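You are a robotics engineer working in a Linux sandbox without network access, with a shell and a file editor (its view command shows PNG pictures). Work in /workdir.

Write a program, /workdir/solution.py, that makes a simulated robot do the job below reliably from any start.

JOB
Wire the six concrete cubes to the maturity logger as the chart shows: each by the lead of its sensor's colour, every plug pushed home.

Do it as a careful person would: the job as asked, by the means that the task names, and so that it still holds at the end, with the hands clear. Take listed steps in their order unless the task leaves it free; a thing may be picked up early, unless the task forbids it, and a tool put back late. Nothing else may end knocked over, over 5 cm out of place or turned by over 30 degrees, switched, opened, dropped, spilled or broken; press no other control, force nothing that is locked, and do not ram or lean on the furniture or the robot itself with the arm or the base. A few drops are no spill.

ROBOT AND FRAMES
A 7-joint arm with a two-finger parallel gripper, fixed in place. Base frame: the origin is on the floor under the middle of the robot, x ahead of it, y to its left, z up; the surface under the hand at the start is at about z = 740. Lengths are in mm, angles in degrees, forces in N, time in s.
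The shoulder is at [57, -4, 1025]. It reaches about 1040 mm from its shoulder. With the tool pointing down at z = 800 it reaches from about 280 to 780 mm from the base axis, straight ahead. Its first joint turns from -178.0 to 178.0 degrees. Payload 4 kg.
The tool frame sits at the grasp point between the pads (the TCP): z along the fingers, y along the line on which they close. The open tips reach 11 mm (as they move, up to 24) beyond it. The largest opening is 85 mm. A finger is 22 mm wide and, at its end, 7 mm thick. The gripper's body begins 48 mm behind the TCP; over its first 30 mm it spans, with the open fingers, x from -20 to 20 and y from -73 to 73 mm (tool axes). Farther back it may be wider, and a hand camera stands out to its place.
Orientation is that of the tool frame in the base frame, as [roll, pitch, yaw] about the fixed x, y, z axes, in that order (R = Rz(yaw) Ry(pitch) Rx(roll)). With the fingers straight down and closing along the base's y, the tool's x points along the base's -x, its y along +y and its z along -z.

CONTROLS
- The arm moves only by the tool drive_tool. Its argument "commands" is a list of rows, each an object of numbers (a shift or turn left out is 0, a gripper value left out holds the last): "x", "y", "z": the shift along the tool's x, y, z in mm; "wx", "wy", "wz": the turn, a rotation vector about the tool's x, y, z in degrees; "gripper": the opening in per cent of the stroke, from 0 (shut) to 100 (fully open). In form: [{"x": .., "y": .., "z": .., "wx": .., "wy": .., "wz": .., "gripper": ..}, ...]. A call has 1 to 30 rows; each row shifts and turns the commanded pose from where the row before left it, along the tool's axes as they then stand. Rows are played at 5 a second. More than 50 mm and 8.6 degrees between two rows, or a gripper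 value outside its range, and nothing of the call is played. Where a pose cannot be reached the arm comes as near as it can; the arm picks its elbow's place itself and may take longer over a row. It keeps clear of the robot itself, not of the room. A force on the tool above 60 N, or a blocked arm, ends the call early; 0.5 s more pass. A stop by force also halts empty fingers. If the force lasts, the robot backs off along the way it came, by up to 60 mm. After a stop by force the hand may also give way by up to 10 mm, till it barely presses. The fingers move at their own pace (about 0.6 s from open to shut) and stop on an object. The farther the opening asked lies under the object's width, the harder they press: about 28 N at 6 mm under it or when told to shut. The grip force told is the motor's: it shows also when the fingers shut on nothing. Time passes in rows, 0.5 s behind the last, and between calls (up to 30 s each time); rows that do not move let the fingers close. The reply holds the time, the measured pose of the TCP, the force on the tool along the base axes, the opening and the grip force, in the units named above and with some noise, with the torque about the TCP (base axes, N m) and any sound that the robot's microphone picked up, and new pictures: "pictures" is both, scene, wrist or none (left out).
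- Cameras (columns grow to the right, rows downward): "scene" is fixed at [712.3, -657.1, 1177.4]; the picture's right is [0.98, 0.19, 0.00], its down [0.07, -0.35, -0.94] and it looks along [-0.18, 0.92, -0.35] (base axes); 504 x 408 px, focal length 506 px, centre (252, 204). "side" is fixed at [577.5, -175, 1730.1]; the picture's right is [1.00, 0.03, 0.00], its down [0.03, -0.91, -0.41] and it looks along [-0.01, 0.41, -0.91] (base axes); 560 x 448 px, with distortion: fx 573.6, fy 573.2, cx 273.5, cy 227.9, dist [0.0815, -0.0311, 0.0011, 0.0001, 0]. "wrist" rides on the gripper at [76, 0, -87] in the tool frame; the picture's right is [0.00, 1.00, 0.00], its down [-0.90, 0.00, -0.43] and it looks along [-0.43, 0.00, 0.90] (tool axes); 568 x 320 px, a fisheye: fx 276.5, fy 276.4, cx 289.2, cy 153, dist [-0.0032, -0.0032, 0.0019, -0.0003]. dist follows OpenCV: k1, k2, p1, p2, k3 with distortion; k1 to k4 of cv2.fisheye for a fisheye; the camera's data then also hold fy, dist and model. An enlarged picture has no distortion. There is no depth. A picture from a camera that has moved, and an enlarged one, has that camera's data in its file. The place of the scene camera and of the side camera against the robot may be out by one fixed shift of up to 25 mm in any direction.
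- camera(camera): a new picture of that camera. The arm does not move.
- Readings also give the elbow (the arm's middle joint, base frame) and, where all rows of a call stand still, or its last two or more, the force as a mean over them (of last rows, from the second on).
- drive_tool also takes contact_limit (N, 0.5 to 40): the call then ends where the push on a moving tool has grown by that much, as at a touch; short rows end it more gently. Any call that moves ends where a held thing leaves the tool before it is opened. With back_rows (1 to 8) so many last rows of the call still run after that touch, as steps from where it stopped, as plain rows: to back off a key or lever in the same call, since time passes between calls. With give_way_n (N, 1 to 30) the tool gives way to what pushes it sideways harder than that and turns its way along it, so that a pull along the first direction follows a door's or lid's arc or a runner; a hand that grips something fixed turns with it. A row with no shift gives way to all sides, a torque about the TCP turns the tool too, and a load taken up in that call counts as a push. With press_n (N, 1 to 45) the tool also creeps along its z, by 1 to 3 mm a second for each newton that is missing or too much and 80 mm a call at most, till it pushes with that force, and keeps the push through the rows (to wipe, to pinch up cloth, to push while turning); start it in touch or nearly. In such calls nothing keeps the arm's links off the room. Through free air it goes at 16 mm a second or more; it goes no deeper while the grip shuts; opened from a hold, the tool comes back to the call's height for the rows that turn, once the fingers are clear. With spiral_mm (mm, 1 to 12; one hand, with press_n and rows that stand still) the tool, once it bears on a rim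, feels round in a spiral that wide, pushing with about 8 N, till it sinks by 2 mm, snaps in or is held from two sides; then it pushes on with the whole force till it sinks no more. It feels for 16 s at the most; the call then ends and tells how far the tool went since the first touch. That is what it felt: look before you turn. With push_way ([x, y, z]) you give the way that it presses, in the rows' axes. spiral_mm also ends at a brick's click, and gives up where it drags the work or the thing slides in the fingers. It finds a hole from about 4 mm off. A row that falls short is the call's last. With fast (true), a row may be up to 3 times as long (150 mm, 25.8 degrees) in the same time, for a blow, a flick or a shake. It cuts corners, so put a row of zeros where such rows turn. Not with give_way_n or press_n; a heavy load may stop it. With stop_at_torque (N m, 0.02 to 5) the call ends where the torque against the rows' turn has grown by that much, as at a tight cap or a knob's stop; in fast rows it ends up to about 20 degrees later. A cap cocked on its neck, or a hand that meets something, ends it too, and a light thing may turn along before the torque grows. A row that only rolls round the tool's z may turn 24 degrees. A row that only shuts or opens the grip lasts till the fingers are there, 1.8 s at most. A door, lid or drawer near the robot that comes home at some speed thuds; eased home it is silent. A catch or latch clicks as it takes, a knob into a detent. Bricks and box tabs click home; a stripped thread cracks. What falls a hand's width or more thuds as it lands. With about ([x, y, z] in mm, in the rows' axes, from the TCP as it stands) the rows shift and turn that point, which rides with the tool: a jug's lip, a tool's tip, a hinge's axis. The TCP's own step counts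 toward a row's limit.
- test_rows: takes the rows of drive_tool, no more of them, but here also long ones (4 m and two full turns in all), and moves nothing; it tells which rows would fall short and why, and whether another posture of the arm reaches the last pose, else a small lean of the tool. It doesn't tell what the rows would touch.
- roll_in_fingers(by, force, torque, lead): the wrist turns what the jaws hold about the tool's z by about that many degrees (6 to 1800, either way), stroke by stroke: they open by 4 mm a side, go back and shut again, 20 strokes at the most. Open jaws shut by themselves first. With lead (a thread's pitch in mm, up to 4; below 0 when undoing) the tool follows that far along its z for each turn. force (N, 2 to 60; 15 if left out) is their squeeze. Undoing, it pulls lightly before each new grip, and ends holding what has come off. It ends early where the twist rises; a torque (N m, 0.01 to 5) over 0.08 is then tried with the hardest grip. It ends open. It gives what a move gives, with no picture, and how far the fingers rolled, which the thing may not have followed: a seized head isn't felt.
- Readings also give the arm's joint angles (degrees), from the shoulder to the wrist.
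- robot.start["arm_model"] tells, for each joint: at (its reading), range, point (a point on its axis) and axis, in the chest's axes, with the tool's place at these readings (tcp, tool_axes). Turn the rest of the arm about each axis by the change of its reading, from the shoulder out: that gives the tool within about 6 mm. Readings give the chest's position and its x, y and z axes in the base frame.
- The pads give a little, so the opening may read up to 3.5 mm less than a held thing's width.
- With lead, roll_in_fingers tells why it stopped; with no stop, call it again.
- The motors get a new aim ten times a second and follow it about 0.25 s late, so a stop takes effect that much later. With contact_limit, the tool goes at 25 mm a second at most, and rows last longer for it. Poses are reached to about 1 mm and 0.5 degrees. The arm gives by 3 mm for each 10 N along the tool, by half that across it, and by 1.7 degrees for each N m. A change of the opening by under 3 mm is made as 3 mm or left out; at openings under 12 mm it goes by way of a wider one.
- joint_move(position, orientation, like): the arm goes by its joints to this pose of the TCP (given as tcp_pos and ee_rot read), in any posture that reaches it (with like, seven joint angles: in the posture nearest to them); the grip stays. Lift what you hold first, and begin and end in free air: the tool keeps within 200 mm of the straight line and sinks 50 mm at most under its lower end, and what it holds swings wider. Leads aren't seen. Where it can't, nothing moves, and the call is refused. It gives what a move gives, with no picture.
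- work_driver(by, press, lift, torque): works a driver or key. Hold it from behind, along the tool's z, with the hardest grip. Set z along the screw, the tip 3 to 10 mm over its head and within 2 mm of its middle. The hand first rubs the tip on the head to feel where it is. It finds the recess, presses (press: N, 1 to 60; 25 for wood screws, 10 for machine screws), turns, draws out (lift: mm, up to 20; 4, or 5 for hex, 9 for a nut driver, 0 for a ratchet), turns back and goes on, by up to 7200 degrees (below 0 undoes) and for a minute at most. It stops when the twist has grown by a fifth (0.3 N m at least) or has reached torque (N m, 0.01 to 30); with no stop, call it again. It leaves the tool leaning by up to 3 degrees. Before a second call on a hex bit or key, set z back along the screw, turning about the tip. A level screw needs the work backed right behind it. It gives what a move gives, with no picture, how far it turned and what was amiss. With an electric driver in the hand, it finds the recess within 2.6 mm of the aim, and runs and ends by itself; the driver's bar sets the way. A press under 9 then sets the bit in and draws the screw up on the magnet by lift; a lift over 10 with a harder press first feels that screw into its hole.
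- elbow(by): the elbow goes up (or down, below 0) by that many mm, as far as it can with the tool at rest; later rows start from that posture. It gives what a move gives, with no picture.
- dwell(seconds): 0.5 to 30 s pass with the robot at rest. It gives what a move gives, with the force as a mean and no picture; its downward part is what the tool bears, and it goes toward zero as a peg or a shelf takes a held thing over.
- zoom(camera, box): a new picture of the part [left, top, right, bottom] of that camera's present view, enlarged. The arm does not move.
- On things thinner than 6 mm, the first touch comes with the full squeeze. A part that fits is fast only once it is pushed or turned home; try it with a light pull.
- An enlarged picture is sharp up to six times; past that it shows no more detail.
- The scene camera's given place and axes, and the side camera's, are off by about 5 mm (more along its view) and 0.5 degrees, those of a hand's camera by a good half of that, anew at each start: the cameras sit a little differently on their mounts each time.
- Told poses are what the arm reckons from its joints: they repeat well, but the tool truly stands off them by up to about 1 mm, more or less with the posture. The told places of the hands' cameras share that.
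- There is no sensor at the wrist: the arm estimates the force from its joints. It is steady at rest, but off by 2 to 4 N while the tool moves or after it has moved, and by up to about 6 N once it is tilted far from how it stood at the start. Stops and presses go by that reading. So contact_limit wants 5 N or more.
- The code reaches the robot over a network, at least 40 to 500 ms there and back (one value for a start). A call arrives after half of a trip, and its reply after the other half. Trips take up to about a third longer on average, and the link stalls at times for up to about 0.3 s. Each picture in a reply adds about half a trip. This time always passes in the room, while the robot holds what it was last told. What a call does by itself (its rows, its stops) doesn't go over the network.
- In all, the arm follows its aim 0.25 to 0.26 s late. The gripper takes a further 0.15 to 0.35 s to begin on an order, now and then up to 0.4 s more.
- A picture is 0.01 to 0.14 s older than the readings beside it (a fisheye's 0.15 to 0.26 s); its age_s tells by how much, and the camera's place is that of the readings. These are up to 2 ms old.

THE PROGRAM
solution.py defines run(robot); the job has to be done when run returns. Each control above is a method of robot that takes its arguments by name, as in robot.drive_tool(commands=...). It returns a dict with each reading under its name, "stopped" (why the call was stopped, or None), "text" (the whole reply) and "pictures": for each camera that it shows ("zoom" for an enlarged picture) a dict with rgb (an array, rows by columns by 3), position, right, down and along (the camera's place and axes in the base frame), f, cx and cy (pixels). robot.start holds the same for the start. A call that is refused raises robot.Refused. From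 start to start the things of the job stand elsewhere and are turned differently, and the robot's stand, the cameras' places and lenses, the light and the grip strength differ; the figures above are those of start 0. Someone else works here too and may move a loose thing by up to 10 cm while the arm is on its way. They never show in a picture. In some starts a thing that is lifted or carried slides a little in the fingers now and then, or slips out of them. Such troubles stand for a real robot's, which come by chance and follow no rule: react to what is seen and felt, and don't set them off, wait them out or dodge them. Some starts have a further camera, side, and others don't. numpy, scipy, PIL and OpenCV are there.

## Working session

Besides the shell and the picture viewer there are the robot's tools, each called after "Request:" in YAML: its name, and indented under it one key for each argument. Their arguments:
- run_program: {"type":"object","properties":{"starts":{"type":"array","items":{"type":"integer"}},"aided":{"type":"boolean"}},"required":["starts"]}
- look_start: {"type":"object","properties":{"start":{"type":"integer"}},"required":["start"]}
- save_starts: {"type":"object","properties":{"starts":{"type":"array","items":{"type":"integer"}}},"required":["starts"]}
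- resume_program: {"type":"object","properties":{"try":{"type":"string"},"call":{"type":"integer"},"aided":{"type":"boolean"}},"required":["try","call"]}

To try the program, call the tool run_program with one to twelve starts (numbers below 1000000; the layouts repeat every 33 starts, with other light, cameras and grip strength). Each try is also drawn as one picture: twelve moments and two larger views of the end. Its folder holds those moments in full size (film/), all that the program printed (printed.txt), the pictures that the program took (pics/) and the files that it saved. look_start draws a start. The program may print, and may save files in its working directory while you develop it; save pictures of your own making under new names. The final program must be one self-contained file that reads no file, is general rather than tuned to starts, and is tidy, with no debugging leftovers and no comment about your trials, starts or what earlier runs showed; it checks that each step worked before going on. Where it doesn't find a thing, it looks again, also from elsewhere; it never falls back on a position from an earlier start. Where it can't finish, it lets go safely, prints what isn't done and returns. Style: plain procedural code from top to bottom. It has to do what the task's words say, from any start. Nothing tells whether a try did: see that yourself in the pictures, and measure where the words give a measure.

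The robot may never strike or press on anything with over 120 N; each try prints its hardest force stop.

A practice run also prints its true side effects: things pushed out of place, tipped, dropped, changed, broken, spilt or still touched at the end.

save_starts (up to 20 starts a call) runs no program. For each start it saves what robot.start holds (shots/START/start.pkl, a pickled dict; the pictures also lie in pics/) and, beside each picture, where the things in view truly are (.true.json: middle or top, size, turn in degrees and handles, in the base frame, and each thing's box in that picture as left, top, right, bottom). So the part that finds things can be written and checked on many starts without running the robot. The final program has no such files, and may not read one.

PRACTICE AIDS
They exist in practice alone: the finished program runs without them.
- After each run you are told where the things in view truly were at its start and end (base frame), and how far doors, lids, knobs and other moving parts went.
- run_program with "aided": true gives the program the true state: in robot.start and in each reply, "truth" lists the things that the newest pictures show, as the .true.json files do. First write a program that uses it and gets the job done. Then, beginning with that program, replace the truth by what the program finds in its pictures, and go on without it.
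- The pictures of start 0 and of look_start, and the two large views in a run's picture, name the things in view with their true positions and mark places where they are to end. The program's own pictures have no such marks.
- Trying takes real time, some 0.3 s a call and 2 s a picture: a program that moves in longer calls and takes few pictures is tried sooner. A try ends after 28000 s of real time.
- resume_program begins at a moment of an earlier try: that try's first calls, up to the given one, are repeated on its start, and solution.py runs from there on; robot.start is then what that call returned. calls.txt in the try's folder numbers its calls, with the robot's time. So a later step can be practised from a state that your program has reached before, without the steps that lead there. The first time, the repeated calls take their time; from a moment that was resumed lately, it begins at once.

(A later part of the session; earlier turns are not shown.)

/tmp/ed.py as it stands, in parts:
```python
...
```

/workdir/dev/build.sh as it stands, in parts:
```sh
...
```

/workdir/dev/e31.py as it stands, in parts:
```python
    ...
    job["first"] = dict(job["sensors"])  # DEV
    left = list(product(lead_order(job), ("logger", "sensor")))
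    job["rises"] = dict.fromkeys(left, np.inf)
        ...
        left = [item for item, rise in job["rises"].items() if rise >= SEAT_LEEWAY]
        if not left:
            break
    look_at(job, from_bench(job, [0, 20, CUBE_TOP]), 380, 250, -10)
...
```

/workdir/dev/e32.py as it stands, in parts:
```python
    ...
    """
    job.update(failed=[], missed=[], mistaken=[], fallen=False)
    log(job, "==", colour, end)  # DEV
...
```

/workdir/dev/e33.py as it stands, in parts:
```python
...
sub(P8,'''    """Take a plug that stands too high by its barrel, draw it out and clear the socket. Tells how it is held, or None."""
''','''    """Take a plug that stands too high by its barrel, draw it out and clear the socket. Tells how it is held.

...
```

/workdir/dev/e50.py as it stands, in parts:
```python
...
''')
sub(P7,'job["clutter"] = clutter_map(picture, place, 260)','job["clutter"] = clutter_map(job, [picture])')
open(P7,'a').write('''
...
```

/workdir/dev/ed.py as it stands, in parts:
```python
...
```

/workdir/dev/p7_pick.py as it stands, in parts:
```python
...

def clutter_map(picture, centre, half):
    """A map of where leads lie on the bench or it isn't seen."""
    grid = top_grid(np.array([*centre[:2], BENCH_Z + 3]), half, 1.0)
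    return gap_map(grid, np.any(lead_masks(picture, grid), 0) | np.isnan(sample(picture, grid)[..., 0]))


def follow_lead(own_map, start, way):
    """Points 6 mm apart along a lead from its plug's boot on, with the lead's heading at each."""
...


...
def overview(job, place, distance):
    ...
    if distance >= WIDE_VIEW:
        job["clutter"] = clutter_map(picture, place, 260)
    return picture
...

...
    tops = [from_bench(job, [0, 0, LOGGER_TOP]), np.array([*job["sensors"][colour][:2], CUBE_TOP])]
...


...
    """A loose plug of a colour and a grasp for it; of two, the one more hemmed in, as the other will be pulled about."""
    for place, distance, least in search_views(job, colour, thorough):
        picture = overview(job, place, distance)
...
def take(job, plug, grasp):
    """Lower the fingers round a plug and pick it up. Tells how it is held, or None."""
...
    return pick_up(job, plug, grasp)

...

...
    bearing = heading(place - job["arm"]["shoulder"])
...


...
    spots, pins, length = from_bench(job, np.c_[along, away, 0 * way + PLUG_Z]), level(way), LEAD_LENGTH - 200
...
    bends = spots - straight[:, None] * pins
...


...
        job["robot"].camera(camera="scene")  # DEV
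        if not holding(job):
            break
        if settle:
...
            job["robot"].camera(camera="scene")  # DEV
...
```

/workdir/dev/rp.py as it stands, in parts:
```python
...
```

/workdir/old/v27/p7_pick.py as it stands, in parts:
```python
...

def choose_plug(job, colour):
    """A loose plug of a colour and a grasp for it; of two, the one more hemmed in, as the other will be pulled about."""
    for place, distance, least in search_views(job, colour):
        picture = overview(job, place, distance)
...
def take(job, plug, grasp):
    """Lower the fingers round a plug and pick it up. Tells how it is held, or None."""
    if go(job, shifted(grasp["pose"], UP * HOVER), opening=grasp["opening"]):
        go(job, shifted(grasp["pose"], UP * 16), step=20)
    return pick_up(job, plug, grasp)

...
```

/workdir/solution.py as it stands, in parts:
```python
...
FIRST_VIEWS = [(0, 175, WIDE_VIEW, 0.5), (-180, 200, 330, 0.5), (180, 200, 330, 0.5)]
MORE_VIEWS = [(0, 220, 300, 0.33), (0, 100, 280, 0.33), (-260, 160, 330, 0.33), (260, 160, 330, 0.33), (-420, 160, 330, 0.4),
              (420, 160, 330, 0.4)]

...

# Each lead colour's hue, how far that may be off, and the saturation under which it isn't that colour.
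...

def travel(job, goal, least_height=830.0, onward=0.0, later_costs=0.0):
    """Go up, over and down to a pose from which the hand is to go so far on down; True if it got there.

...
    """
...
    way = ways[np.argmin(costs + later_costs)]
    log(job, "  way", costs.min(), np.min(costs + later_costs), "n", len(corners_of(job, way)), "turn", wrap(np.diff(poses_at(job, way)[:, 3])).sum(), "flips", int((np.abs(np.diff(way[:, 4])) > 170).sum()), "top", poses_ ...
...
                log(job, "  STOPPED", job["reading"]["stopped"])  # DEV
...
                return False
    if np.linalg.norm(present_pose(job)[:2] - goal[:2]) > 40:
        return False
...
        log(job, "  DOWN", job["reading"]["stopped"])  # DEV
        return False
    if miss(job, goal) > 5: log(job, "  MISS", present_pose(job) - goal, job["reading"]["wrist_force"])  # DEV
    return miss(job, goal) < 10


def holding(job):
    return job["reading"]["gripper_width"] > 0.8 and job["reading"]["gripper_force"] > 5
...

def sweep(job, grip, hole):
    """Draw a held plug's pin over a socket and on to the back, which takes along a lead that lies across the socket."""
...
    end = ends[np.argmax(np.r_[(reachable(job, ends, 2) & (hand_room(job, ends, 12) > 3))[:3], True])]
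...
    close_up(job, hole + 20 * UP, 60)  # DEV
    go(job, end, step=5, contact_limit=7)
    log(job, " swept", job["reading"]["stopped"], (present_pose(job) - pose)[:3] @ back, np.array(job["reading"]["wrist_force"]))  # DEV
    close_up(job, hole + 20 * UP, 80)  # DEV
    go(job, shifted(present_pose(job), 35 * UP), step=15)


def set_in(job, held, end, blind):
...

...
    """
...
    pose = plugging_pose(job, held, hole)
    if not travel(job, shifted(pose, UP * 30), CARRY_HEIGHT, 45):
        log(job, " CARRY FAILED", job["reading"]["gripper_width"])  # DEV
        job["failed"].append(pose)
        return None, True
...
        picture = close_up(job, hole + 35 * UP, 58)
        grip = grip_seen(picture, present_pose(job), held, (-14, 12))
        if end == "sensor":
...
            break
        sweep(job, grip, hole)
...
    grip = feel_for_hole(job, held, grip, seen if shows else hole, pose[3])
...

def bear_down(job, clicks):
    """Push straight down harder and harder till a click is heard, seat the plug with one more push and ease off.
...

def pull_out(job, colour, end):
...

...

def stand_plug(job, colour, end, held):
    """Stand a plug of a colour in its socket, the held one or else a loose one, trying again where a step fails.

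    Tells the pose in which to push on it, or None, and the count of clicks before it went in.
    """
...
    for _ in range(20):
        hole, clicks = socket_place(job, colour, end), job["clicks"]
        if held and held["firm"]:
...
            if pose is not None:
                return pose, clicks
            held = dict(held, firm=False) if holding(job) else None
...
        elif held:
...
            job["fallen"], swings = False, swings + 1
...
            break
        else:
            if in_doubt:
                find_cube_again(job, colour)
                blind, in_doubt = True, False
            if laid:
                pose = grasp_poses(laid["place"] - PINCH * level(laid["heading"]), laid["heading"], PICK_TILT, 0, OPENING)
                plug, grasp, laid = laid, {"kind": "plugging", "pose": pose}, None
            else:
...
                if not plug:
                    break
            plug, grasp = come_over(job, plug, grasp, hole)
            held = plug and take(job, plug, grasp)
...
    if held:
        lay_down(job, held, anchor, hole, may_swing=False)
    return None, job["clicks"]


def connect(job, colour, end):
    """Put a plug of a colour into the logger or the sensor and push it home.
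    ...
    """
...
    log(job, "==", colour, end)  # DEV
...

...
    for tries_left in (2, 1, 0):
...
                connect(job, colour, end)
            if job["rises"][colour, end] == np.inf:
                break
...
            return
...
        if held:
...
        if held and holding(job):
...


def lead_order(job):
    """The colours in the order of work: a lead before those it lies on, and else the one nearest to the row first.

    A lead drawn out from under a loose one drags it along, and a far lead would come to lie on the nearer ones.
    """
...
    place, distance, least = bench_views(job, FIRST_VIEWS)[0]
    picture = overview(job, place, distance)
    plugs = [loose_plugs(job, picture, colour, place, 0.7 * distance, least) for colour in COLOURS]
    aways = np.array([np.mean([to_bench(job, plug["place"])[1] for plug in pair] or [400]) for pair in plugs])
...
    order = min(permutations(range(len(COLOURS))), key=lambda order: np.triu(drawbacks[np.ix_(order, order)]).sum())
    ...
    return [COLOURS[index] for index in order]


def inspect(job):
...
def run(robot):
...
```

```bash
cd /workdir/dev; grep -c "def hoist" p7_pick.py; cat > e51.py <<'E'
from ed import *
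# constants
sub(P1,'''MORE_VIEWS = [(0, 220, 300, 0.33), (0, 100, 280, 0.33), (-260, 160, 330, 0.33), (260, 160, 330, 0.33), (-420, 160, 330, 0.4),
              (420, 160, 330, 0.4), (-200, -40, 330, 0.4), (200, -40, 330, 0.4)]
''','''MORE_VIEWS = [(0, 220, 300, 0.33), (0, 100, 280, 0.33), (-260, 160, 330, 0.33), (260, 160, 330, 0.33), (-420, 160, 330, 0.4),
              (420, 160, 330, 0.4)]

ENDS = ("logger", "sensor")
PATIENCE = 5000.0  # seconds after which no lead is taken up anew
''')
# travel
between(P1,'def travel(','def holding(','''def travel(job, goal, least_height=830.0, onward=0.0, later_costs=0.0):
    """Go up, over and down to a pose from which the hand is to go so far on down; True if it got there.

    A lead is towed in short steps, and where it begins to pull the hand takes the last step back.
    """
    towing, most_pull = holding(job), max(13, pull(job) + 4)
    costs, ways = ways_to(job, present_pose(job), [job["reading"]["joint angles"]], np.zeros(1), goal, towing, least_height, onward)
    way = ways[np.argmin(costs + later_costs)]
    log(job, "  way", costs.min(), np.min(costs + later_costs), "n", len(corners_of(job, way)), "turn", wrap(np.diff(poses_at(job, way)[:, 3])).sum(), "flips", int((np.abs(np.diff(way[:, 4])) > 170).sum()), "top", poses_at(job, way)[:, 2].max(), "q", way[-1].round())  # DEV
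    for corner in corners_of(job, way):
        length = np.linalg.norm(poses_at(job, corner[None])[0, :3] - present_pose(job)[:3])
        steps = np.linspace(job["reading"]["joint angles"], corner, 2 + towing * int(length / 110))
        for before, joints in zip(steps, steps[1:]):
            blocked = not move_joints(job, joints) and job["reading"]["stopped"]
            if blocked or towing and pull(job) > most_pull:
                log(job, "  STOPPED", job["reading"]["stopped"])  # DEV
                job["snags"] += 1
                move_joints(job, before)
                return False
    if np.linalg.norm(present_pose(job)[:2] - goal[:2]) > 40:
        return False
    if miss(job, goal) > 2 and not go(job, goal, contact_limit=15):
        log(job, "  DOWN", job["reading"]["stopped"])  # DEV
        return False
    if miss(job, goal) > 5: log(job, "  MISS", present_pose(job) - goal, job["reading"]["wrist_force"])  # DEV
    return miss(job, goal) < 10


''')
between(P7,'def clutter_map(','def follow_lead(','''def clutter_map(picture, centre, half):
    """A map of where leads lie on the bench or it isn't seen."""
    grid = top_grid(np.array([*centre[:2], BENCH_Z + 3]), half, 1.0)
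    return gap_map(grid, np.any(lead_masks(picture, grid), 0) | np.isnan(sample(picture, grid)[..., 0]))


''')
sub(P7,'job["clutter"] = clutter_map(job, [picture])','job["clutter"] = clutter_map(picture, place, 260)')
sub(P7,'''    if go(job, shifted(grasp["pose"], UP * HOVER), opening=grasp["opening"]):
        go(job, shifted(grasp["pose"], UP * 16), step=20)
''','''    if go(job, shifted(grasp["pose"], UP * HOVER), opening=grasp["opening"], step=20):
        go(job, shifted(grasp["pose"], UP * 16), contact_limit=15)
''')
between(P7,'def search_views(','def choose_plug(','''def search_views(job, colour, thorough):
    """Where to look for a plug: on the bench, on the logger and its cube (first, if it fell there), and if need be in the corners."""
    tops = [from_bench(job, [0, 0, LOGGER_TOP]), np.array([*job["sensors"][colour][:2], CUBE_TOP])]
    first, on_top = bench_views(job, FIRST_VIEWS), [(top + PLUG_RADIUS * UP, 260, 0.6) for top in tops]
    return (on_top + first if job["fallen"] else first + on_top) + bench_views(job, MORE_VIEWS if thorough else [])


''')
sub(P7,'def choose_plug(job, colour):','def choose_plug(job, colour, thorough):')
sub(P7,'in search_views(job, colour):','in search_views(job, colour, thorough):')
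between(P7,'def high_pose(','','''def high_pose(job, place, height):
    """The pose in which the arm can best hold a lead at a height above a place on the bench."""
    turn, tilt, nearer = combinations([0, -20, 20], np.arange(50, 121, 10), [0, 40, 80, 120, 180])
    bearing = heading(place - job["arm"]["shoulder"])
    poses = pose_with([0, 0, 0], [*place[:2], BENCH_Z + height] - nearer[:, None] * level(bearing), bearing + turn, tilt)
    return poses[np.argmin(0.1 * np.abs(turn) + 0.2 * tilt + 0.3 * nearer + 10 * np.maximum(10 - spare_at(job, poses).max(1), 0))]


def laying_way(job, end):
    """Where to set a hanging plug down and where its lead is to bend, so that it lies without coils on the way to an end."""
    along, away, way = combinations(np.arange(-200, 201, 20), np.arange(160, 261, 20), np.arange(0, 360, 15))
    spots, pins, length = from_bench(job, np.c_[along, away, 0 * way + PLUG_Z]), level(way), LEAD_LENGTH - 200
    straight = (length ** 2 - ((spots - end) ** 2).sum(1)) / (2 * (length - (pins * (spots - end)).sum(1)))
    bends = spots - straight[:, None] * pins
    gaps = gaps_at(job["clutter"], spots[:, None] + np.array([-50, -25, 0, 25])[:, None] * pins[:, None])
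    later = grasp_poses(spots, way, PICK_TILT, 0, OPENING)
    cost = np.maximum(50 - gaps, 0).sum(1) + 2 * np.maximum(np.abs(to_bench(job, bends)[:, 1] - 210) - 60, 0)
    cost += 50 * ~reachable(job, later, 5) + 2 * np.clip(40 - hand_room(job, later, OPENING), 0, 60)
    log(job, " tail", to_bench(job, spots[cost.argmin()])[:2], wrap(way[cost.argmin()] - job["angle"]), "bend", to_bench(job, bends[cost.argmin()])[:2], "cost", cost.min())  # DEV
    return spots[cost.argmin()], bends[cost.argmin()]


def hoist(job, over):
    """Lift a held plug over a place till all of its lead hangs free, and lay the lead down behind the logger, on top of the others."""
    end = from_bench(job, [0, 120, PLUG_Z])
    spot, bend = laying_way(job, end)
    stops = [(over, 400, 0), (over, LEAD_LENGTH + 280, 0), (spot, LEAD_LENGTH + 200, 0), (spot, LEAD_LENGTH + 10, 12),
             (bend, LEAD_LENGTH - 30 - np.linalg.norm(bend - spot), 0), (end, 170, 0)]
    for place, height, settle in stops:
        there = travel(job, high_pose(job, place, height))
        log(job, " hoist", there, to_bench(job, present_pose(job)[:3]).round(), round(present_pose(job)[4]), np.round(job["reading"]["wrist_force"]), job["reading"]["gripper_width"])  # DEV
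        job["robot"].camera(camera="scene")  # DEV
        if not holding(job):
            break
        if settle:
            note(job, job["robot"].dwell(seconds=settle))
            job["robot"].camera(camera="scene")  # DEV
    job["failed"] = [np.r_[place, 0, 0, 0] for place in np.linspace(spot, bend, 8)]
''')

between(P8,'def set_in(','def bear_down(','''def sweep(job, grip, hole):
    """Draw a held plug's pin over a socket and on to the back, which takes along a lead that lies across the socket."""
    pose, back = upright_at(grip, hole + 0.8 * UP, present_pose(job)[3]), level(job["angle"] + 90)
    ends = shifted(np.tile(pose, (4, 1)), np.outer([60, 50, 40, 25], back))
    end = ends[np.argmax(np.r_[(reachable(job, ends, 2) & (hand_room(job, ends, 12) > 3))[:3], True])]
    go(job, shifted(pose, 25 * UP), shifted(pose, 25 * UP - 14 * back), shifted(pose, -14 * back), step=3, contact_limit=8)
    close_up(job, hole + 20 * UP, 60)  # DEV
    go(job, end, step=5, contact_limit=7)
    log(job, " swept", job["reading"]["stopped"], (present_pose(job) - pose)[:3] @ back, np.array(job["reading"]["wrist_force"]))  # DEV
    close_up(job, hole + 20 * UP, 80)  # DEV
    go(job, shifted(present_pose(job), 35 * UP), step=15)


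def set_in(job, held, end, blind):
    """Carry a held plug to its socket and stand it in the hole; 'blind' allows that where the socket's outline doesn't show.

    Tells the pose in which the fingers can then push on the plug's shoulder, or None, and whether the socket was in its place.
    """
    hole, in_place = socket_place(job, held["colour"], end), True
    pose = plugging_pose(job, held, hole)
    if not travel(job, shifted(pose, UP * 30), CARRY_HEIGHT, 45):
        log(job, " CARRY FAILED", job["reading"]["gripper_width"])  # DEV
        job["failed"].append(pose)
        return None, True
    for swept in (False, True):
        picture = close_up(job, hole + 35 * UP, 58)
        grip = grip_seen(picture, present_pose(job), held, (-14, 12))
        if end == "sensor":
            middle, match = socket_seen(picture, hole, end)
            hole, in_place = (middle, True) if match > 0.55 else (hole, False)
        seen, match = hole_near(picture, hole, 4)
        shows = match > 0.72 + 0.012 * np.linalg.norm(seen - hole)
        log(job, " hole", "facing", wrap(pose[3] - job["angle"]), match, (seen - hole) @ level(np.array([pose[3], pose[3] + 90])).T, "fit", grip["slide"], round(grip["swing"]), grip["score"], in_place)  # DEV
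        if not (holding(job) and sits_well(grip, 4) and (in_place or blind)):
            return None, in_place
        if shows or swept:
            break
        sweep(job, grip, hole)
        go(job, shifted(pose, UP * 30), step=12)
    grip = feel_for_hole(job, held, grip, seen if shows else hole, pose[3])
    return grip and pushing_pose(job, in_base(present_pose(job), [grip["middle"] + BARREL_BACK * grip["pin"]])[0]), in_place


''')
s=open(P8).read();i=s.rindex('def sweep(');j=s.index('def pull_out(');open(P8,'w').write(s[:i]+s[j:])
sub(P8,'"""Take a plug that stands too high by its barrel, draw it out and clear the socket. Tells how it is held.','"""Take a standing plug by its barrel, draw it out and clear the socket. Tells how it is held.')
between(P8,'def stand_plug(','def connect(','''def stand_plug(job, colour, end, held):
    """Stand a plug of a colour in its socket, the held one or else a loose one, trying again where a step fails.

    Tells the pose in which to push on it, or None, and the count of clicks before it went in.
    """
    other = ENDS[1 - ENDS.index(end)]
    anchor = socket_place(job, colour, other) if job["rises"][colour, other] < np.inf else None
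    laid, swings, misses, blind, in_doubt = None, 0, 0, False, False
    for _ in range(20):
        hole, clicks = socket_place(job, colour, end), job["clicks"]
        if held and held["firm"]:
            pose, in_place = set_in(job, held, end, blind)
            if pose is not None:
                return pose, clicks
            held = dict(held, firm=False) if holding(job) else None
            in_doubt = not (in_place or blind)
        elif held:
            held, laid = lay_down(job, held, anchor, hole, may_swing=not in_doubt and swings % 3 < 2 and job["snags"] < 2)
            job["fallen"], swings = False, swings + 1
        elif misses + 2 * job["snags"] >= (8 if anchor is None else 4):
            break
        else:
            if in_doubt:
                find_cube_again(job, colour)
                blind, in_doubt = True, False
            if laid:
                pose = grasp_poses(laid["place"] - PINCH * level(laid["heading"]), laid["heading"], PICK_TILT, 0, OPENING)
                plug, grasp, laid = laid, {"kind": "plugging", "pose": pose}, None
            else:
                plug, grasp = choose_plug(job, colour, thorough=anchor is None)
                if not plug:
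                    break
            plug, grasp = come_over(job, plug, grasp, hole)
            held = plug and take(job, plug, grasp)
            misses += not held
    if held:
        lay_down(job, held, anchor, hole, may_swing=False)
    return None, job["clicks"]


''')
sub(P8,'job.update(failed=[], missed=[], mistaken=[], fallen=False)','job.update(failed=[], missed=[], mistaken=[], fallen=False, snags=0)')
between(P8,'def lead_order(','def inspect(','''def wire(job, colour):
    """Put both plugs of a lead in. Where the second is out of reach or caught, the lead is unplugged, lifted free and put in anew."""
    for tries_left in (2, 1, 0):
        for end in ENDS:
            if job["rises"][colour, end] >= SEAT_LEEWAY and job["reading"]["t"] < PATIENCE:
                connect(job, colour, end)
            if job["rises"][colour, end] == np.inf:
                break
        ends_in = [end for end in ENDS if job["rises"][colour, end] < np.inf]
        if len(ends_in) != 1 or not tries_left or job["reading"]["t"] > PATIENCE:
            return
        log(job, "FREE", colour)  # DEV
        held = pull_out(job, colour, ends_in[0])
        if held:
            hoist(job, from_bench(job, [to_bench(job, job["sensors"][colour])[0] / 3, 100, BENCH_Z]))
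        if held and holding(job):
            lay_down(job, held, None, socket_place(job, colour, "logger"), may_swing=False)


def lead_order(job):
    """The colours in the order of work: a lead before those it lies on, and else the one nearest to the row first.

    A lead drawn out from under a loose one drags it along, and a far lead would come to lie on the nearer ones.
    """
    halves = from_bench(job, [[250, 215, BENCH_Z], [-250, 215, BENCH_Z]])
    lies_on = sum(crossings(look_at(job, place, 370, 220, 0, job["angle"] + 90), place, 250) for place in halves)
    place, distance, least = bench_views(job, FIRST_VIEWS)[0]
    picture = overview(job, place, distance)
    plugs = [loose_plugs(job, picture, colour, place, 0.7 * distance, least) for colour in COLOURS]
    aways = np.array([np.mean([to_bench(job, plug["place"])[1] for plug in pair] or [400]) for pair in plugs])
    drawbacks = 500 * lies_on.T + np.maximum(aways[:, None] - aways, 0)
    order = min(permutations(range(len(COLOURS))), key=lambda order: np.triu(drawbacks[np.ix_(order, order)]).sum())
    log(job, "order", [COLOURS[i] for i in order], [COLOURS[i][0] + "/" + COLOURS[j][0] + str(lies_on[i, j]) for i, j in zip(*np.nonzero(lies_on))])  # DEV
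    return [COLOURS[index] for index in order]


''')
sub(P8,'"clicks": 0,\n           "obstacles"','"clicks": 0,\n           "snags": 0, "obstacles"')
between(P8,'    left = list(product(lead_order','        inspect(job)','''    order = lead_order(job)
    job["rises"] = dict.fromkeys(product(order, ENDS), np.inf)
    for _ in range(3):
        for colour in order:
            wire(job, colour)
''')
sub(P8,'''        if not left:
            break''','''        if not left or job["reading"]["t"] > PATIENCE:
            break''')
E
python3 e51.py; cd ..; bash dev/build.sh; cp solution.py old/v29.py; cat > old/test29.py <<'E'


_si = set_in
def set_in(job, held, end, blind):
    done = job.setdefault("dropped", [])
    if end == "sensor" and held["colour"] not in done and len(job["plan"]) and held["colour"] in job["plan"]:
        done.append(held["colour"])
        u, v, z, facing = job["plan"][held["colour"]]
        pose = pose_with(held["middle"], from_bench(job, [u, v, z]), job["angle"] + facing, 50)
        log(job, "TEST drop", travel(job, shifted(pose, UP * 30), CARRY_HEIGHT, 30))
        go(job, pose, step=4, contact_limit=6); let_go(job, 28, UP * 55)
        job["robot"].camera(camera="scene")
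        job["snags"] = 9
        return None, True
    return _si(job, held, end, blind)
def lead_order(job):
    look_at(job, from_bench(job, [0, 175, PLUG_Z]), 380, 230)
    if abs(wrap(job["angle"] - 270)) < 5:
        job["plan"] = {"blue": (-60, -62, 810, 60), "white": (-255, -20, 860, 90)}
        return ["green", "blue", "white", "yellow"]
    job["plan"] = {"blue": (20, -25, 802, 30), "red": (-120, -65, 810, 90)}
    return ["green", "blue", "white", "red"]
E
cat old/test29.py >> solution.py; python3 - <<'E'
import importlib.util
s=importlib.util.spec_from_file_location('s','/workdir/solution.py');m=importlib.util.module_from_spec(s);s.loader.exec_module(m)
import sys;sys.path.insert(0,'dev')
from t34 import *
for st in (59,91,70,64,77):
    M=metas(27,st);job=job_at(M,13);job['clutter']=clutter_map(pic(M,13),from_bench(job,[0,175,746]),260)
    import time;t=time.time();sp,b=laying_way(job,from_bench(job,[0,120,PLUG_Z]));print(to_bench(job,sp).round(),to_bench(job,b).round(),round(time.time()-t,1))
    for u in(-150,150):
        for pl,h in((from_bench(job,[u,100,740]),970),(sp,890)):
            p=high_pose(job,pl,h);print('   ',to_bench(job,p[:3]).round(),p[4],spare_at(job,p).max().round(),end='')
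    print()
E
rm -f log.txt
```

```text
1
1868 solution.py
[  0. 260. 746.] [-225.  260.  746.] 0.5
    [-150.  100. 1710.] 90.0 18.0    [   0.  260. 1630.] 90.0 20.0    [ 150.  100. 1710.] 100.0 20.0    [   0.  260. 1630.] 90.0 20.0
[-20. 260. 746.] [-236.  260.  746.] 0.5
    [-150.  100. 1710.] 100.0 20.0    [ -20.  260. 1630.] 100.0 17.0    [ 150.  100. 1710.] 100.0 18.0    [ -20.  260. 1630.] 100.0 17.0
[-60. 260. 746.] [-265.  205.  746.] 0.5
    [-150.  100. 1710.] 90.0 19.0    [ -60.  260. 1630.] 90.0 20.0    [ 150.  100. 1710.] 110.0 16.0    [ -60.  260. 1630.] 90.0 20.0
[ 80. 200. 746.] [-197.  200.  746.] 0.5
    [-150.  100. 1710.] 90.0 17.0    [  80.  200. 1630.] 90.0 20.0    [ 150.  100. 1710.] 100.0 20.0    [  80.  200. 1630.] 90.0 20.0
[ 80. 200. 746.] [-197.  200.  746.] 0.5
    [-150.  100. 1710.] 90.0 17.0    [  80.  200. 1630.] 90.0 20.0    [ 150.  100. 1710.] 100.0 20.0    [  80.  200. 1630.] 90.0 20.0
```

```bash
cd /workdir; python3 - <<'E'
import sys;sys.path.insert(0,'dev')
from t34 import *
for st in (47,49,53,54,56,59,64,70,71,77,83,91):
    M=metas(27,st);job=job_at(M,13);out=[]
    for f in glob.glob('runs/027_start%d/pics/000_s*.json'%st):
        j=json.load(open(f));p=j.get('position') or j.get('camera',{}).get('position')
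        if p: out.append((f.split('_')[-1][:-5],to_bench(job,p).round().tolist()))
    print(st,out)
E
```

```text
47 [('scene', [543.0, -446.0, 1267.0]), ('side', [-307.0, -183.0, 1729.0])]
49 [('scene', [561.0, -456.0, 1266.0]), ('side', [146.0, -204.0, 1743.0])]
53 [('scene', [591.0, -444.0, 1224.0]), ('side', [24.0, -81.0, 1784.0])]
54 [('scene', [532.0, -555.0, 1220.0]), ('side', [-70.0, -129.0, 1795.0])]
56 [('scene', [612.0, 584.0, 1098.0]), ('side', [376.0, -302.0, 1595.0])]
59 [('scene', [738.0, -134.0, 1256.0]), ('side', [42.0, -119.0, 1799.0])]
64 [('scene', [35.0, 318.0, 1734.0]), ('side', [449.0, -338.0, 1486.0])]
70 [('scene', [-217.0, -169.0, 1755.0]), ('side', [463.0, -356.0, 1468.0])]
71 [('scene', [741.0, 101.0, 1225.0]), ('side', [147.0, 808.0, 1342.0])]
77 [('scene', [645.0, -419.0, 1186.0]), ('side', [299.0, -179.0, 2087.0])]
83 [('scene', [482.0, -560.0, 1240.0]), ('side', [190.0, -203.0, 1719.0])]
91 [('scene', [722.0, -196.0, 1218.0]), ('side', [120.0, -64.0, 1780.0])]
```

Request:
run_program:
  starts: [91,59]

```text
start 91: the program ran to its end; ended at 2190 s after 1195 calls; force stops 0; side effects: none; picture: runs/029_start91/film.png
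truly, at the start (base frame, mm): green probe lead middle [501.0, 420.0, 743.0]; green probe plug middle [622.0, 290.0, 746.0], turned -131.0 degrees; green probe plug middle [645.0, 319.0, 746.0], turned 49.0 degrees; red probe lead middle [889.0, 173.0, 742.0]; red probe plug middle [740.0, 269.0, 746.0], turned 51.0 degrees; red probe plug middle [762.0, 296.0, 746.0], turned 51.0 degrees; white probe lead middle [497.0, 509.0, 743.0]; white probe plug middle [543.0, 339.0, 746.0], turned -154.0 degrees; white probe plug middle [576.0, 352.0, 746.0], turned -33.0 degrees; blue probe lead middle [786.0, 36.0, 742.0]; blue probe plug middle [649.0, 151.0, 746.0], turned -148.0 degrees; blue probe plug middle [679.0, 170.0, 746.0], turned 36.0 degrees; yellow probe lead middle [416.0, 567.0, 743.0]; yellow probe plug middle [559.0, 462.0, 746.0], turned 52.0 degrees; yellow probe plug middle [574.0, 492.0, 746.0], turned -125.0 degrees; purple probe lead middle [760.0, 143.0, 742.0]
truly, at the end (base frame, mm): green probe lead middle [383.0, 370.0, 812.0]; green probe plug middle [500.0, 165.0, 804.0], turned -113.0 degrees; green probe plug middle [190.0, 506.0, 868.0], turned -142.0 degrees; red probe lead middle [406.0, 397.0, 817.0]; red probe plug middle [273.0, 408.0, 868.0], turned -100.0 degrees; red probe plug middle [430.0, 235.0, 804.0], turned 87.0 degrees; white probe lead middle [482.0, 323.0, 808.0]; white probe plug middle [379.0, 321.0, 868.0], turned -93.0 degrees; white probe plug middle [523.0, 142.0, 804.0], turned -62.0 degrees; blue probe lead middle [587.0, 157.0, 808.0]; blue probe plug middle [453.0, 212.0, 804.0], turned 27.0 degrees; blue probe plug middle [629.0, 60.0, 868.0], turned -97.0 degrees; yellow probe lead middle [560.0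, 203.0, 774.0]; yellow probe plug middle [463.0, 309.0, 751.0], turned -137.0 degrees; yellow probe plug middle [463.0, 354.0, 748.0], turned -156.0 degrees; purple probe lead middle [766.0, 145.0, 743.0]
solution.py:1461: UserWarning: Gimbal lock detected. Setting third angle to zero since it is not possible to uniquely determine all angles.
  there = travel(job, high_pose(job, place, height))
plugged 12 t 2190.1

start 59: the program ran to its end; ended at 1829 s after 933 calls; force stops 0; side effects: none; picture: runs/029_start59/film.png
truly, at the start (base frame, mm): green probe lead middle [590.0, -48.0, 743.0]; green probe plug middle [538.0, -215.0, 746.0], turned -6.0 degrees; green probe plug middle [571.0, -225.0, 746.0], turned -12.0 degrees; red probe lead middle [647.0, -501.0, 743.0]; red probe plug middle [628.0, -327.0, 746.0], turned -177.0 degrees; red probe plug middle [665.0, -323.0, 746.0], turned 179.0 degrees; white probe lead middle [484.0, 104.0, 742.0]; white probe plug middle [478.0, -74.0, 746.0], turned -164.0 degrees; white probe plug middle [513.0, -64.0, 746.0], turned 16.0 degrees; blue probe lead middle [478.0, -526.0, 742.0]; blue probe plug middle [461.0, -350.0, 746.0], turned 180.0 degrees; blue probe plug middle [496.0, -350.0, 746.0], turned 180.0 degrees; yellow probe lead middle [594.0, 91.0, 743.0]; yellow probe plug middle [616.0, -82.0, 746.0], turned 13.0 degrees; yellow probe plug middle [659.0, -77.0, 746.0], turned 16.0 degrees; purple probe lead middle [599.0, -528.0, 743.0]
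truly, at the end (base frame, mm): green probe lead middle [417.0, -24.0, 860.0]; green probe plug middle [370.0, -236.0, 804.0], turned -147.0 degrees; green probe plug middle [379.0, 228.0, 868.0], turned 173.0 degrees; red probe lead middle [647.0, -501.0, 743.0]; red probe plug middle [628.0, -327.0, 746.0], turned -177.0 degrees; red probe plug middle [665.0, -323.0, 746.0], turned 179.0 degrees; white probe lead middle [385.0, -196.0, 833.0]; white probe plug middle [370.0, -270.0, 804.0], turned -91.0 degrees; white probe plug middle [365.0, -34.0, 868.0], turned -108.0 degrees; blue probe lead middle [409.0, -353.0, 832.0]; blue probe plug middle [370.0, -171.0, 804.0], turned 4.0 degrees; blue probe plug middle [381.0, -399.0, 868.0], turned -76.0 degrees; yellow probe lead middle [417.0, -317.0, 861.0]; yellow probe plug middle [370.0, -303.0, 804.0], turned -162.0 degrees; yellow probe plug middle [366.0, -531.0, 868.0], turned 92.0 degrees; purple probe lead middle [599.0, -528.0, 743.0]
solution.py:1461: UserWarning: Gimbal lock detected. Setting third angle to zero since it is not possible to uniquely determine all angles.
  there = travel(job, high_pose(job, place, height))
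plugged 12 t 1828.5
```

```bash
cd /workdir; python3 dev/sm.py 29 | cut -c1-900; grep -h " order \|FREE\|TEST" runs/029_start*/log.txt
```

```text
START 59
 L15 #11 gL: c T HP b....*=0.2
 L32 #18 gS: c T HP b....*=-0.2
 L50 #25 bL: c fs T(4.0,-4,0.79) HP b....*=-0.1
 L72 #32 bS: c fs T R <TEST drop False> <FREE blue> U(11.60)(sl3.4 z0.8 F-0.8) sw59 <tail [-40,160] -180.00 bend [223.2,160] cost 41.66> <hoist True [59,99,1140] 50 [3,1,-1] 11.90> <hoist True [60,100,1710] 90 [4,2,-5] 11.90> <hoist True [-40,159,1630] 80 [1,0,-1] 11.90> <hoist True [-40,160,1439] 50 [2,0,-2] 11.90> <hoist True [223,160,1136] 50 [2,-0,-0] 11.90> <DOWN stopped in row 1: the arm was blocked (hand on somethin> <hoist False [0,116,997] 111 [3,-1,-1] 11.90>l
 L109 #39 bL: c T HP b...*=-0.1
 L126 #46 bS: c fs T HP b....*=0.1
 L148 #53 wL: c fs T HP b....*=-0.3
 L170 #60 wS: c T <OFF [-8,3,-17,145,-92,-4,80] [47,3,40,146,-83,-1,70]> <OFF [-41,5,-53,145,-87,-8,74] [21,2,10,146,-88,-4,74]> <OFF [-43,7,-57,145,-86,-12,73] [4,3,-7,146,-85,-6,72]> R <OFF [-55,22,-86,145,-90,-37,74] [-32,3,-50,147,-87,-15,72]> R <TEST drop False> <FREE white> U(11.90)(sl-2.0 z6 F-0.6) sw59 <tail [-40,160] -180.00 bend [223.2,160] cost 41.66> <hoist True [-62,100,1140] 50 [1,-2,-1] 11.60> <hoist True [-63,100,1710] 90 [2,2,-1] 11.60> <hoist True [-39,160,1630] 80 [3,-0,-1] 11.60> <hoist True [-40,161,1440] 50 [-0,2,-1] 11.60> <hoist True [224,160,1137] 50 [0,1,-1] 11.60> <DOWN stopped in row 1: the arm was blocked (hand on somethin> <hoist False [2,116,997] 110 [3,2,-2] 11.60>l
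 L208 #67 wL: c T(-0.0,-14,1.24)s T(-0.8,-15,1.10)s T(-1.8,-16,1.12)l T HP b....*=-0.0
 L244 #78 wS: c fs T HP b...*=-0.3
 L265 #85 yL: c T HP b....*=-0.0
 L283 #92 yS: c fs T(-22.2,0,0.94) T HP b....*=0.3  [t 1828]
START 91
 L15 #11 gL: c T HP b...*=-0.0
 L31 #18 gS: c T HppppP b....*=0.6
 L53 #29 bL: c fs T(4.0,-2,0.86) HP b..*=0.4
 L73 #36 bS: c f(t2.4)s T(w6.7) c T <TEST drop True> <FREE blue> U(11.60)(sl-0.6 z4.8 F0.4) sw60 <tail [-180,160] -179.88 bend [152.3,160.7] cost 41.66> <hoist True [61,100,1140] 50 [-1,2,1] 11.60> <hoist True [62,100,1710] 100 [-3,2,2] 11.60> <hoist True [-180,160,1631] 80 [-2,3,2] 11.60> <hoist True [-180,159,1441] 50 [-2,1,2] 11.60> <hoist True [152,160,1067] 50 [-1,0,2] 11.30> <hoist True [-0,120,910] 50 [-1,3,2] 11.30>l
 L117 #46 bL: c T HP b...*=-0.1
 L134 #53 bS: c fs T(6.2,-1,0.80) T(6.0,-1,0.78) T HP b.....*=0.2
 L161 #62 wL: c0 c fs T(8.0,-1,1.12) T(3.2,-2,1.13) HP b....*=-0.2
 L186 #70 wS: c g0 c g0 c0 c g0 c0 c0 <FREE white> U(11.60)(sl-1.6 z6.3 F0.7) sw59 <tail [-60,160] -179.88 bend [213.1,160.6] cost 41.66> <hoist True [-59,100,1140] 50 [-1,1,1] 11.60> <hoist True [-58,100,1709] 100 [-3,3,2] 11.60> <hoist True [-60,159,1630] 90 [-2,3,1] 11.60> <hoist True [-60,160,1441] 50 [-2,3,4] 11.60> <hoist True [213,160,1127] 50 [-2,2,0] 11.60> <hoist True [-0,120,910] 50 [-1,2,1] 11.60>l
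 L231 #85 wL: c T HP b....*=-0.1
 L249 #92 wS: c fs T HP b....*=0.3
 L271 #99 rL: c fs T(8.0,-3,0.86) T HP b....*=-0.0
 L295 #107 rS: c T <OFF [-40,3,-59,145,54,-22,-34] [17,0,-2,146,56,-23,-36]> <OFF [-57,9,-80,145,38,-15,-15] [-12,0,-30,147,56,-23,-35]> <OFF [-48,15,-76,145,4,-13,19] [-20,4,-41,147,47,-20,-26]> R <TEST drop False> <FREE red> U(11.60)(sl-2.2 z7.2 F-0.5) sw60 <tail [-180,220] -179.88 bend [138.7,220.7] cost 41.66> <hoist True [-104,100,1140] 50 [1,1,1] 11.60> <hoist True [-104,100,1710] 100 [-3,3,1] 11.60> <hoist True [-181,221,1630] 90 [-0,3,2] 11.60> <hoist True [-180,220,1440] 60 [-2,2,1] 11.60> <hoist True [139,221,1082] 50 [-2,2,0] 11.30> <hoist True [-0,120,910] 50 [-3,1,4] 11.30>l
 L330 #114 rL: c T H(m0.79)P b....*=-0.3
 L348 #121 rS: c fs T(7.0,-11,0.75) T(-2.4,-18,0.71)s T(-2.2,-19,0.72)l T(-0.6,-17,0.71)s T(2.0,-10,0.77) HpP b.....*=-0.1  [t 2190]
543 #35 TEST drop False
553 #35 FREE blue
1070 #63 TEST drop False
1075 #63 FREE white
572 #42 TEST drop True
578 #42 FREE blue
1183 #81 FREE white
1700 #110 TEST drop False
1706 #110 FREE red
```

```bash
cd /workdir/dev; python3 - <<'E'
import glob,cv2,pickle,numpy as np
from ds import *
fs=sorted(glob.glob('/workdir/runs/029_start91/pics/*scene.png'),key=lambda f:int(f.split('/')[-1].split('_')[0]))
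print(len(fs))
ims=[cv2.imread(f) for f in fs[9:16]]
for f in sorted(glob.glob('/workdir/shots/*/start.pkl')):
    P=pickle.load(open(f,'rb'))['pictures']
    for a in P:
        for b in P:
            if a!=b and b!='wrist':
                q=np.array(P[b]['position']);px=project(P[a],q);h,w=P[a]['rgb'].shape[:2]
                if (q-P[a]['position'])@P[a]['along']>0 and 10<px[0]<w-10 and 10<px[1]<h-10 and len(ims)<9:
                    print(f,a,b,px);im=P[a]['rgb'][...,::-1].copy();cv2.circle(im,tuple(int(v) for v in px),25,(255,0,255),1);ims.append(cv2.resize(im,ims[0].shape[1::-1]))
mont(ims,'b.png',3,0.85)
E
```

```text
24
```

View /workdir/dev/b.png

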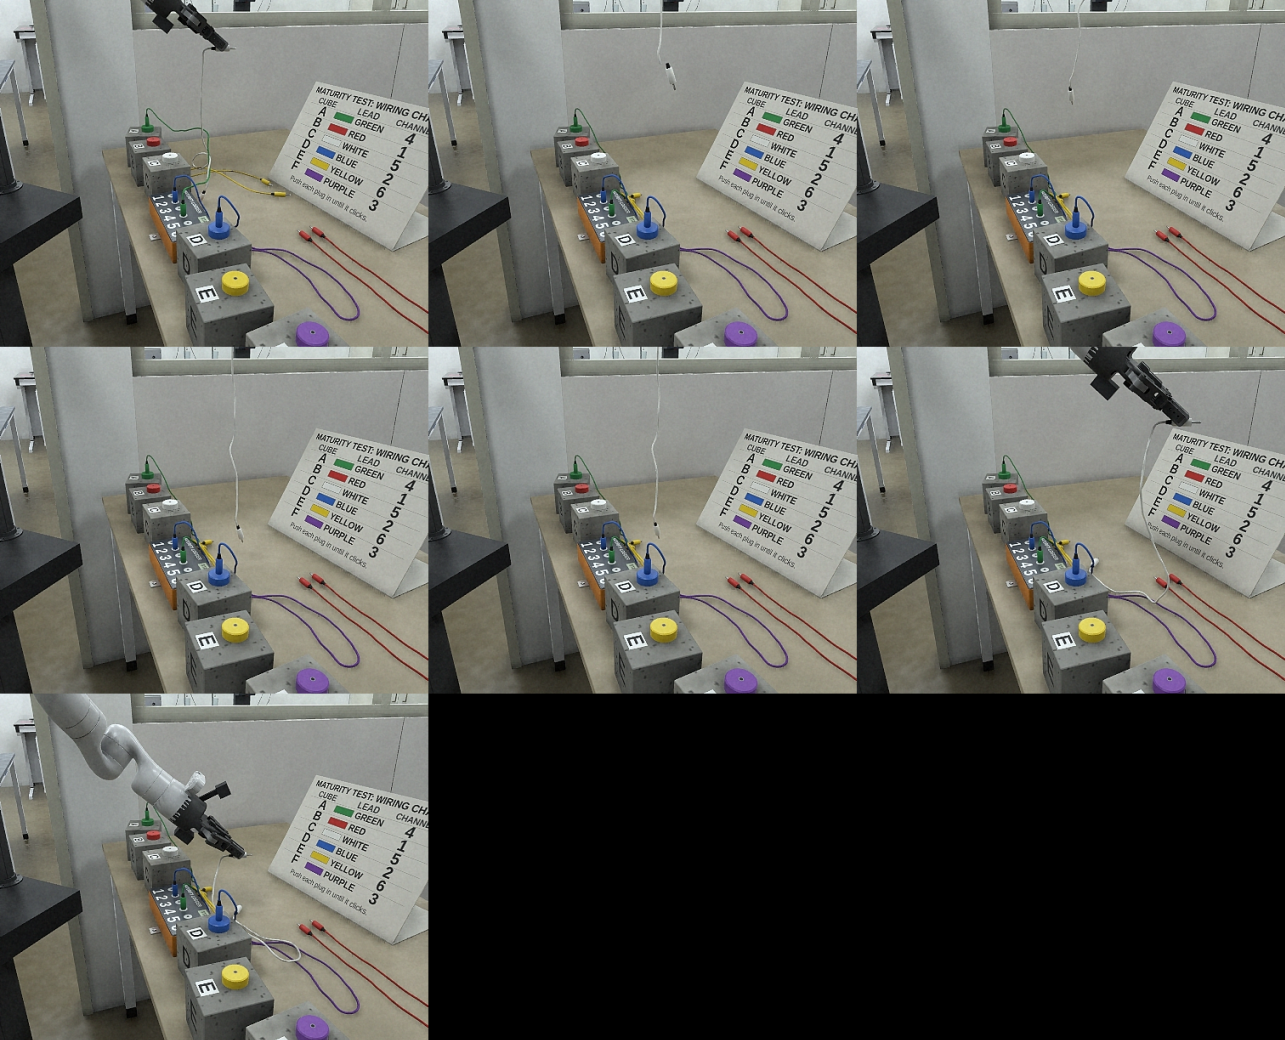

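```bash
cd /workdir/dev; cat > e52.py <<'E'
from ed import *
between(P7,'def high_pose(','def laying_way(','''def high_pose(job, place, height):
    """The pose in which the arm can best hold a lead at a height above a place on the bench."""
    turn, tilt, nearer = combinations([0, -25, 25, -50, 50], np.arange(15, 126, 10), [0, 40, 80, 120, 180])
    bearing = heading(place - job["arm"]["shoulder"])
    poses = pose_with([0, 0, 0], [*place[:2], BENCH_Z + height] - nearer[:, None] * level(bearing), bearing + turn, tilt)
    cost = 0.1 * np.abs(turn) + 0.2 * np.abs(tilt - PICK_TILT) + 0.3 * nearer + 2 * np.maximum(30 - rough_room(job, poses), 0)
    return poses[np.argmin(cost + 10 * np.maximum(10 - spare_at(job, poses).max(1), 0))]


''')
sub(P8,'''    job["lens"] = lens_in_tool(job)
''','''    job["lens"] = lens_in_tool(job)
    for name in robot.start["pictures"].keys() - {"wrist"}:
        job["obstacles"][name, "camera"] = block(robot.start["pictures"][name]["position"], 0, [100] * 3)
''')
E
python3 e52.py; cd ..; bash dev/build.sh; cp solution.py old/v30.py; python3 - <<'E'
import sys;sys.path.insert(0,'dev')
from t34 import *
for st in (59,91,70,64,53):
    M=metas(27,st);job=job_at(M,13)
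    for f in glob.glob('runs/027_start%d/pics/000_s*.json'%st):
        j=json.load(open(f));job['obstacles'][f,'c']=block(j.get('position') or j['camera']['position'],0,[100]*3)
    for u,v,h in((-150,100,970),(60,100,970),(0,200,890),(0,120,170),(-200,200,400)):
        p=high_pose(job,from_bench(job,[u,v,740]),h);print('  ',to_bench(job,p[:3]).round(),p[4],spare_at(job,p).max().round(),rough_room(job,p[None]).round(),end='')
    print()
E
rm -f log.txt
```

```text
1871 solution.py
   [-150.  100. 1710.] 95.0 18.0 [129.]   [  60.  100. 1710.] 95.0 18.0 [71.]   [   0.  200. 1630.] 85.0 20.0 [86.]   [  0. 120. 910.] 35.0 15.0 [108.]   [-200.  200. 1140.] 45.0 19.0 [261.]
   [-150.  100. 1710.] 95.0 19.0 [165.]   [  60.  100. 1710.] 105.0 20.0 [46.]   [   0.  200. 1630.] 95.0 18.0 [116.]   [  0. 120. 910.] 45.0 18.0 [108.]   [-200.  200. 1140.] 45.0 20.0 [248.]
   [-150.  100. 1710.] 95.0 20.0 [65.]   [  60.  100. 1710.] 115.0 16.0 [71.]   [   0.  200. 1630.] 95.0 18.0 [64.]   [  0. 120. 910.] 45.0 18.0 [104.]   [-200.  200. 1140.] 45.0 19.0 [280.]
   [-150.  100. 1710.] 95.0 20.0 [196.]   [  60.  100. 1710.] 95.0 19.0 [110.]   [  -0.  200. 1630.] 85.0 18.0 [37.]   [  0. 120. 910.] 45.0 17.0 [109.]   [-200.  200. 1140.] 45.0 20.0 [289.]
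   [-150.  100. 1710.] 95.0 20.0 [106.]   [  60.  100. 1710.] 105.0 20.0 [35.]   [  -0.  200. 1630.] 85.0 12.0 [56.]   [  0. 120. 910.] 45.0 18.0 [108.]   [-200.  200. 1140.] 45.0 20.0 [260.]
```

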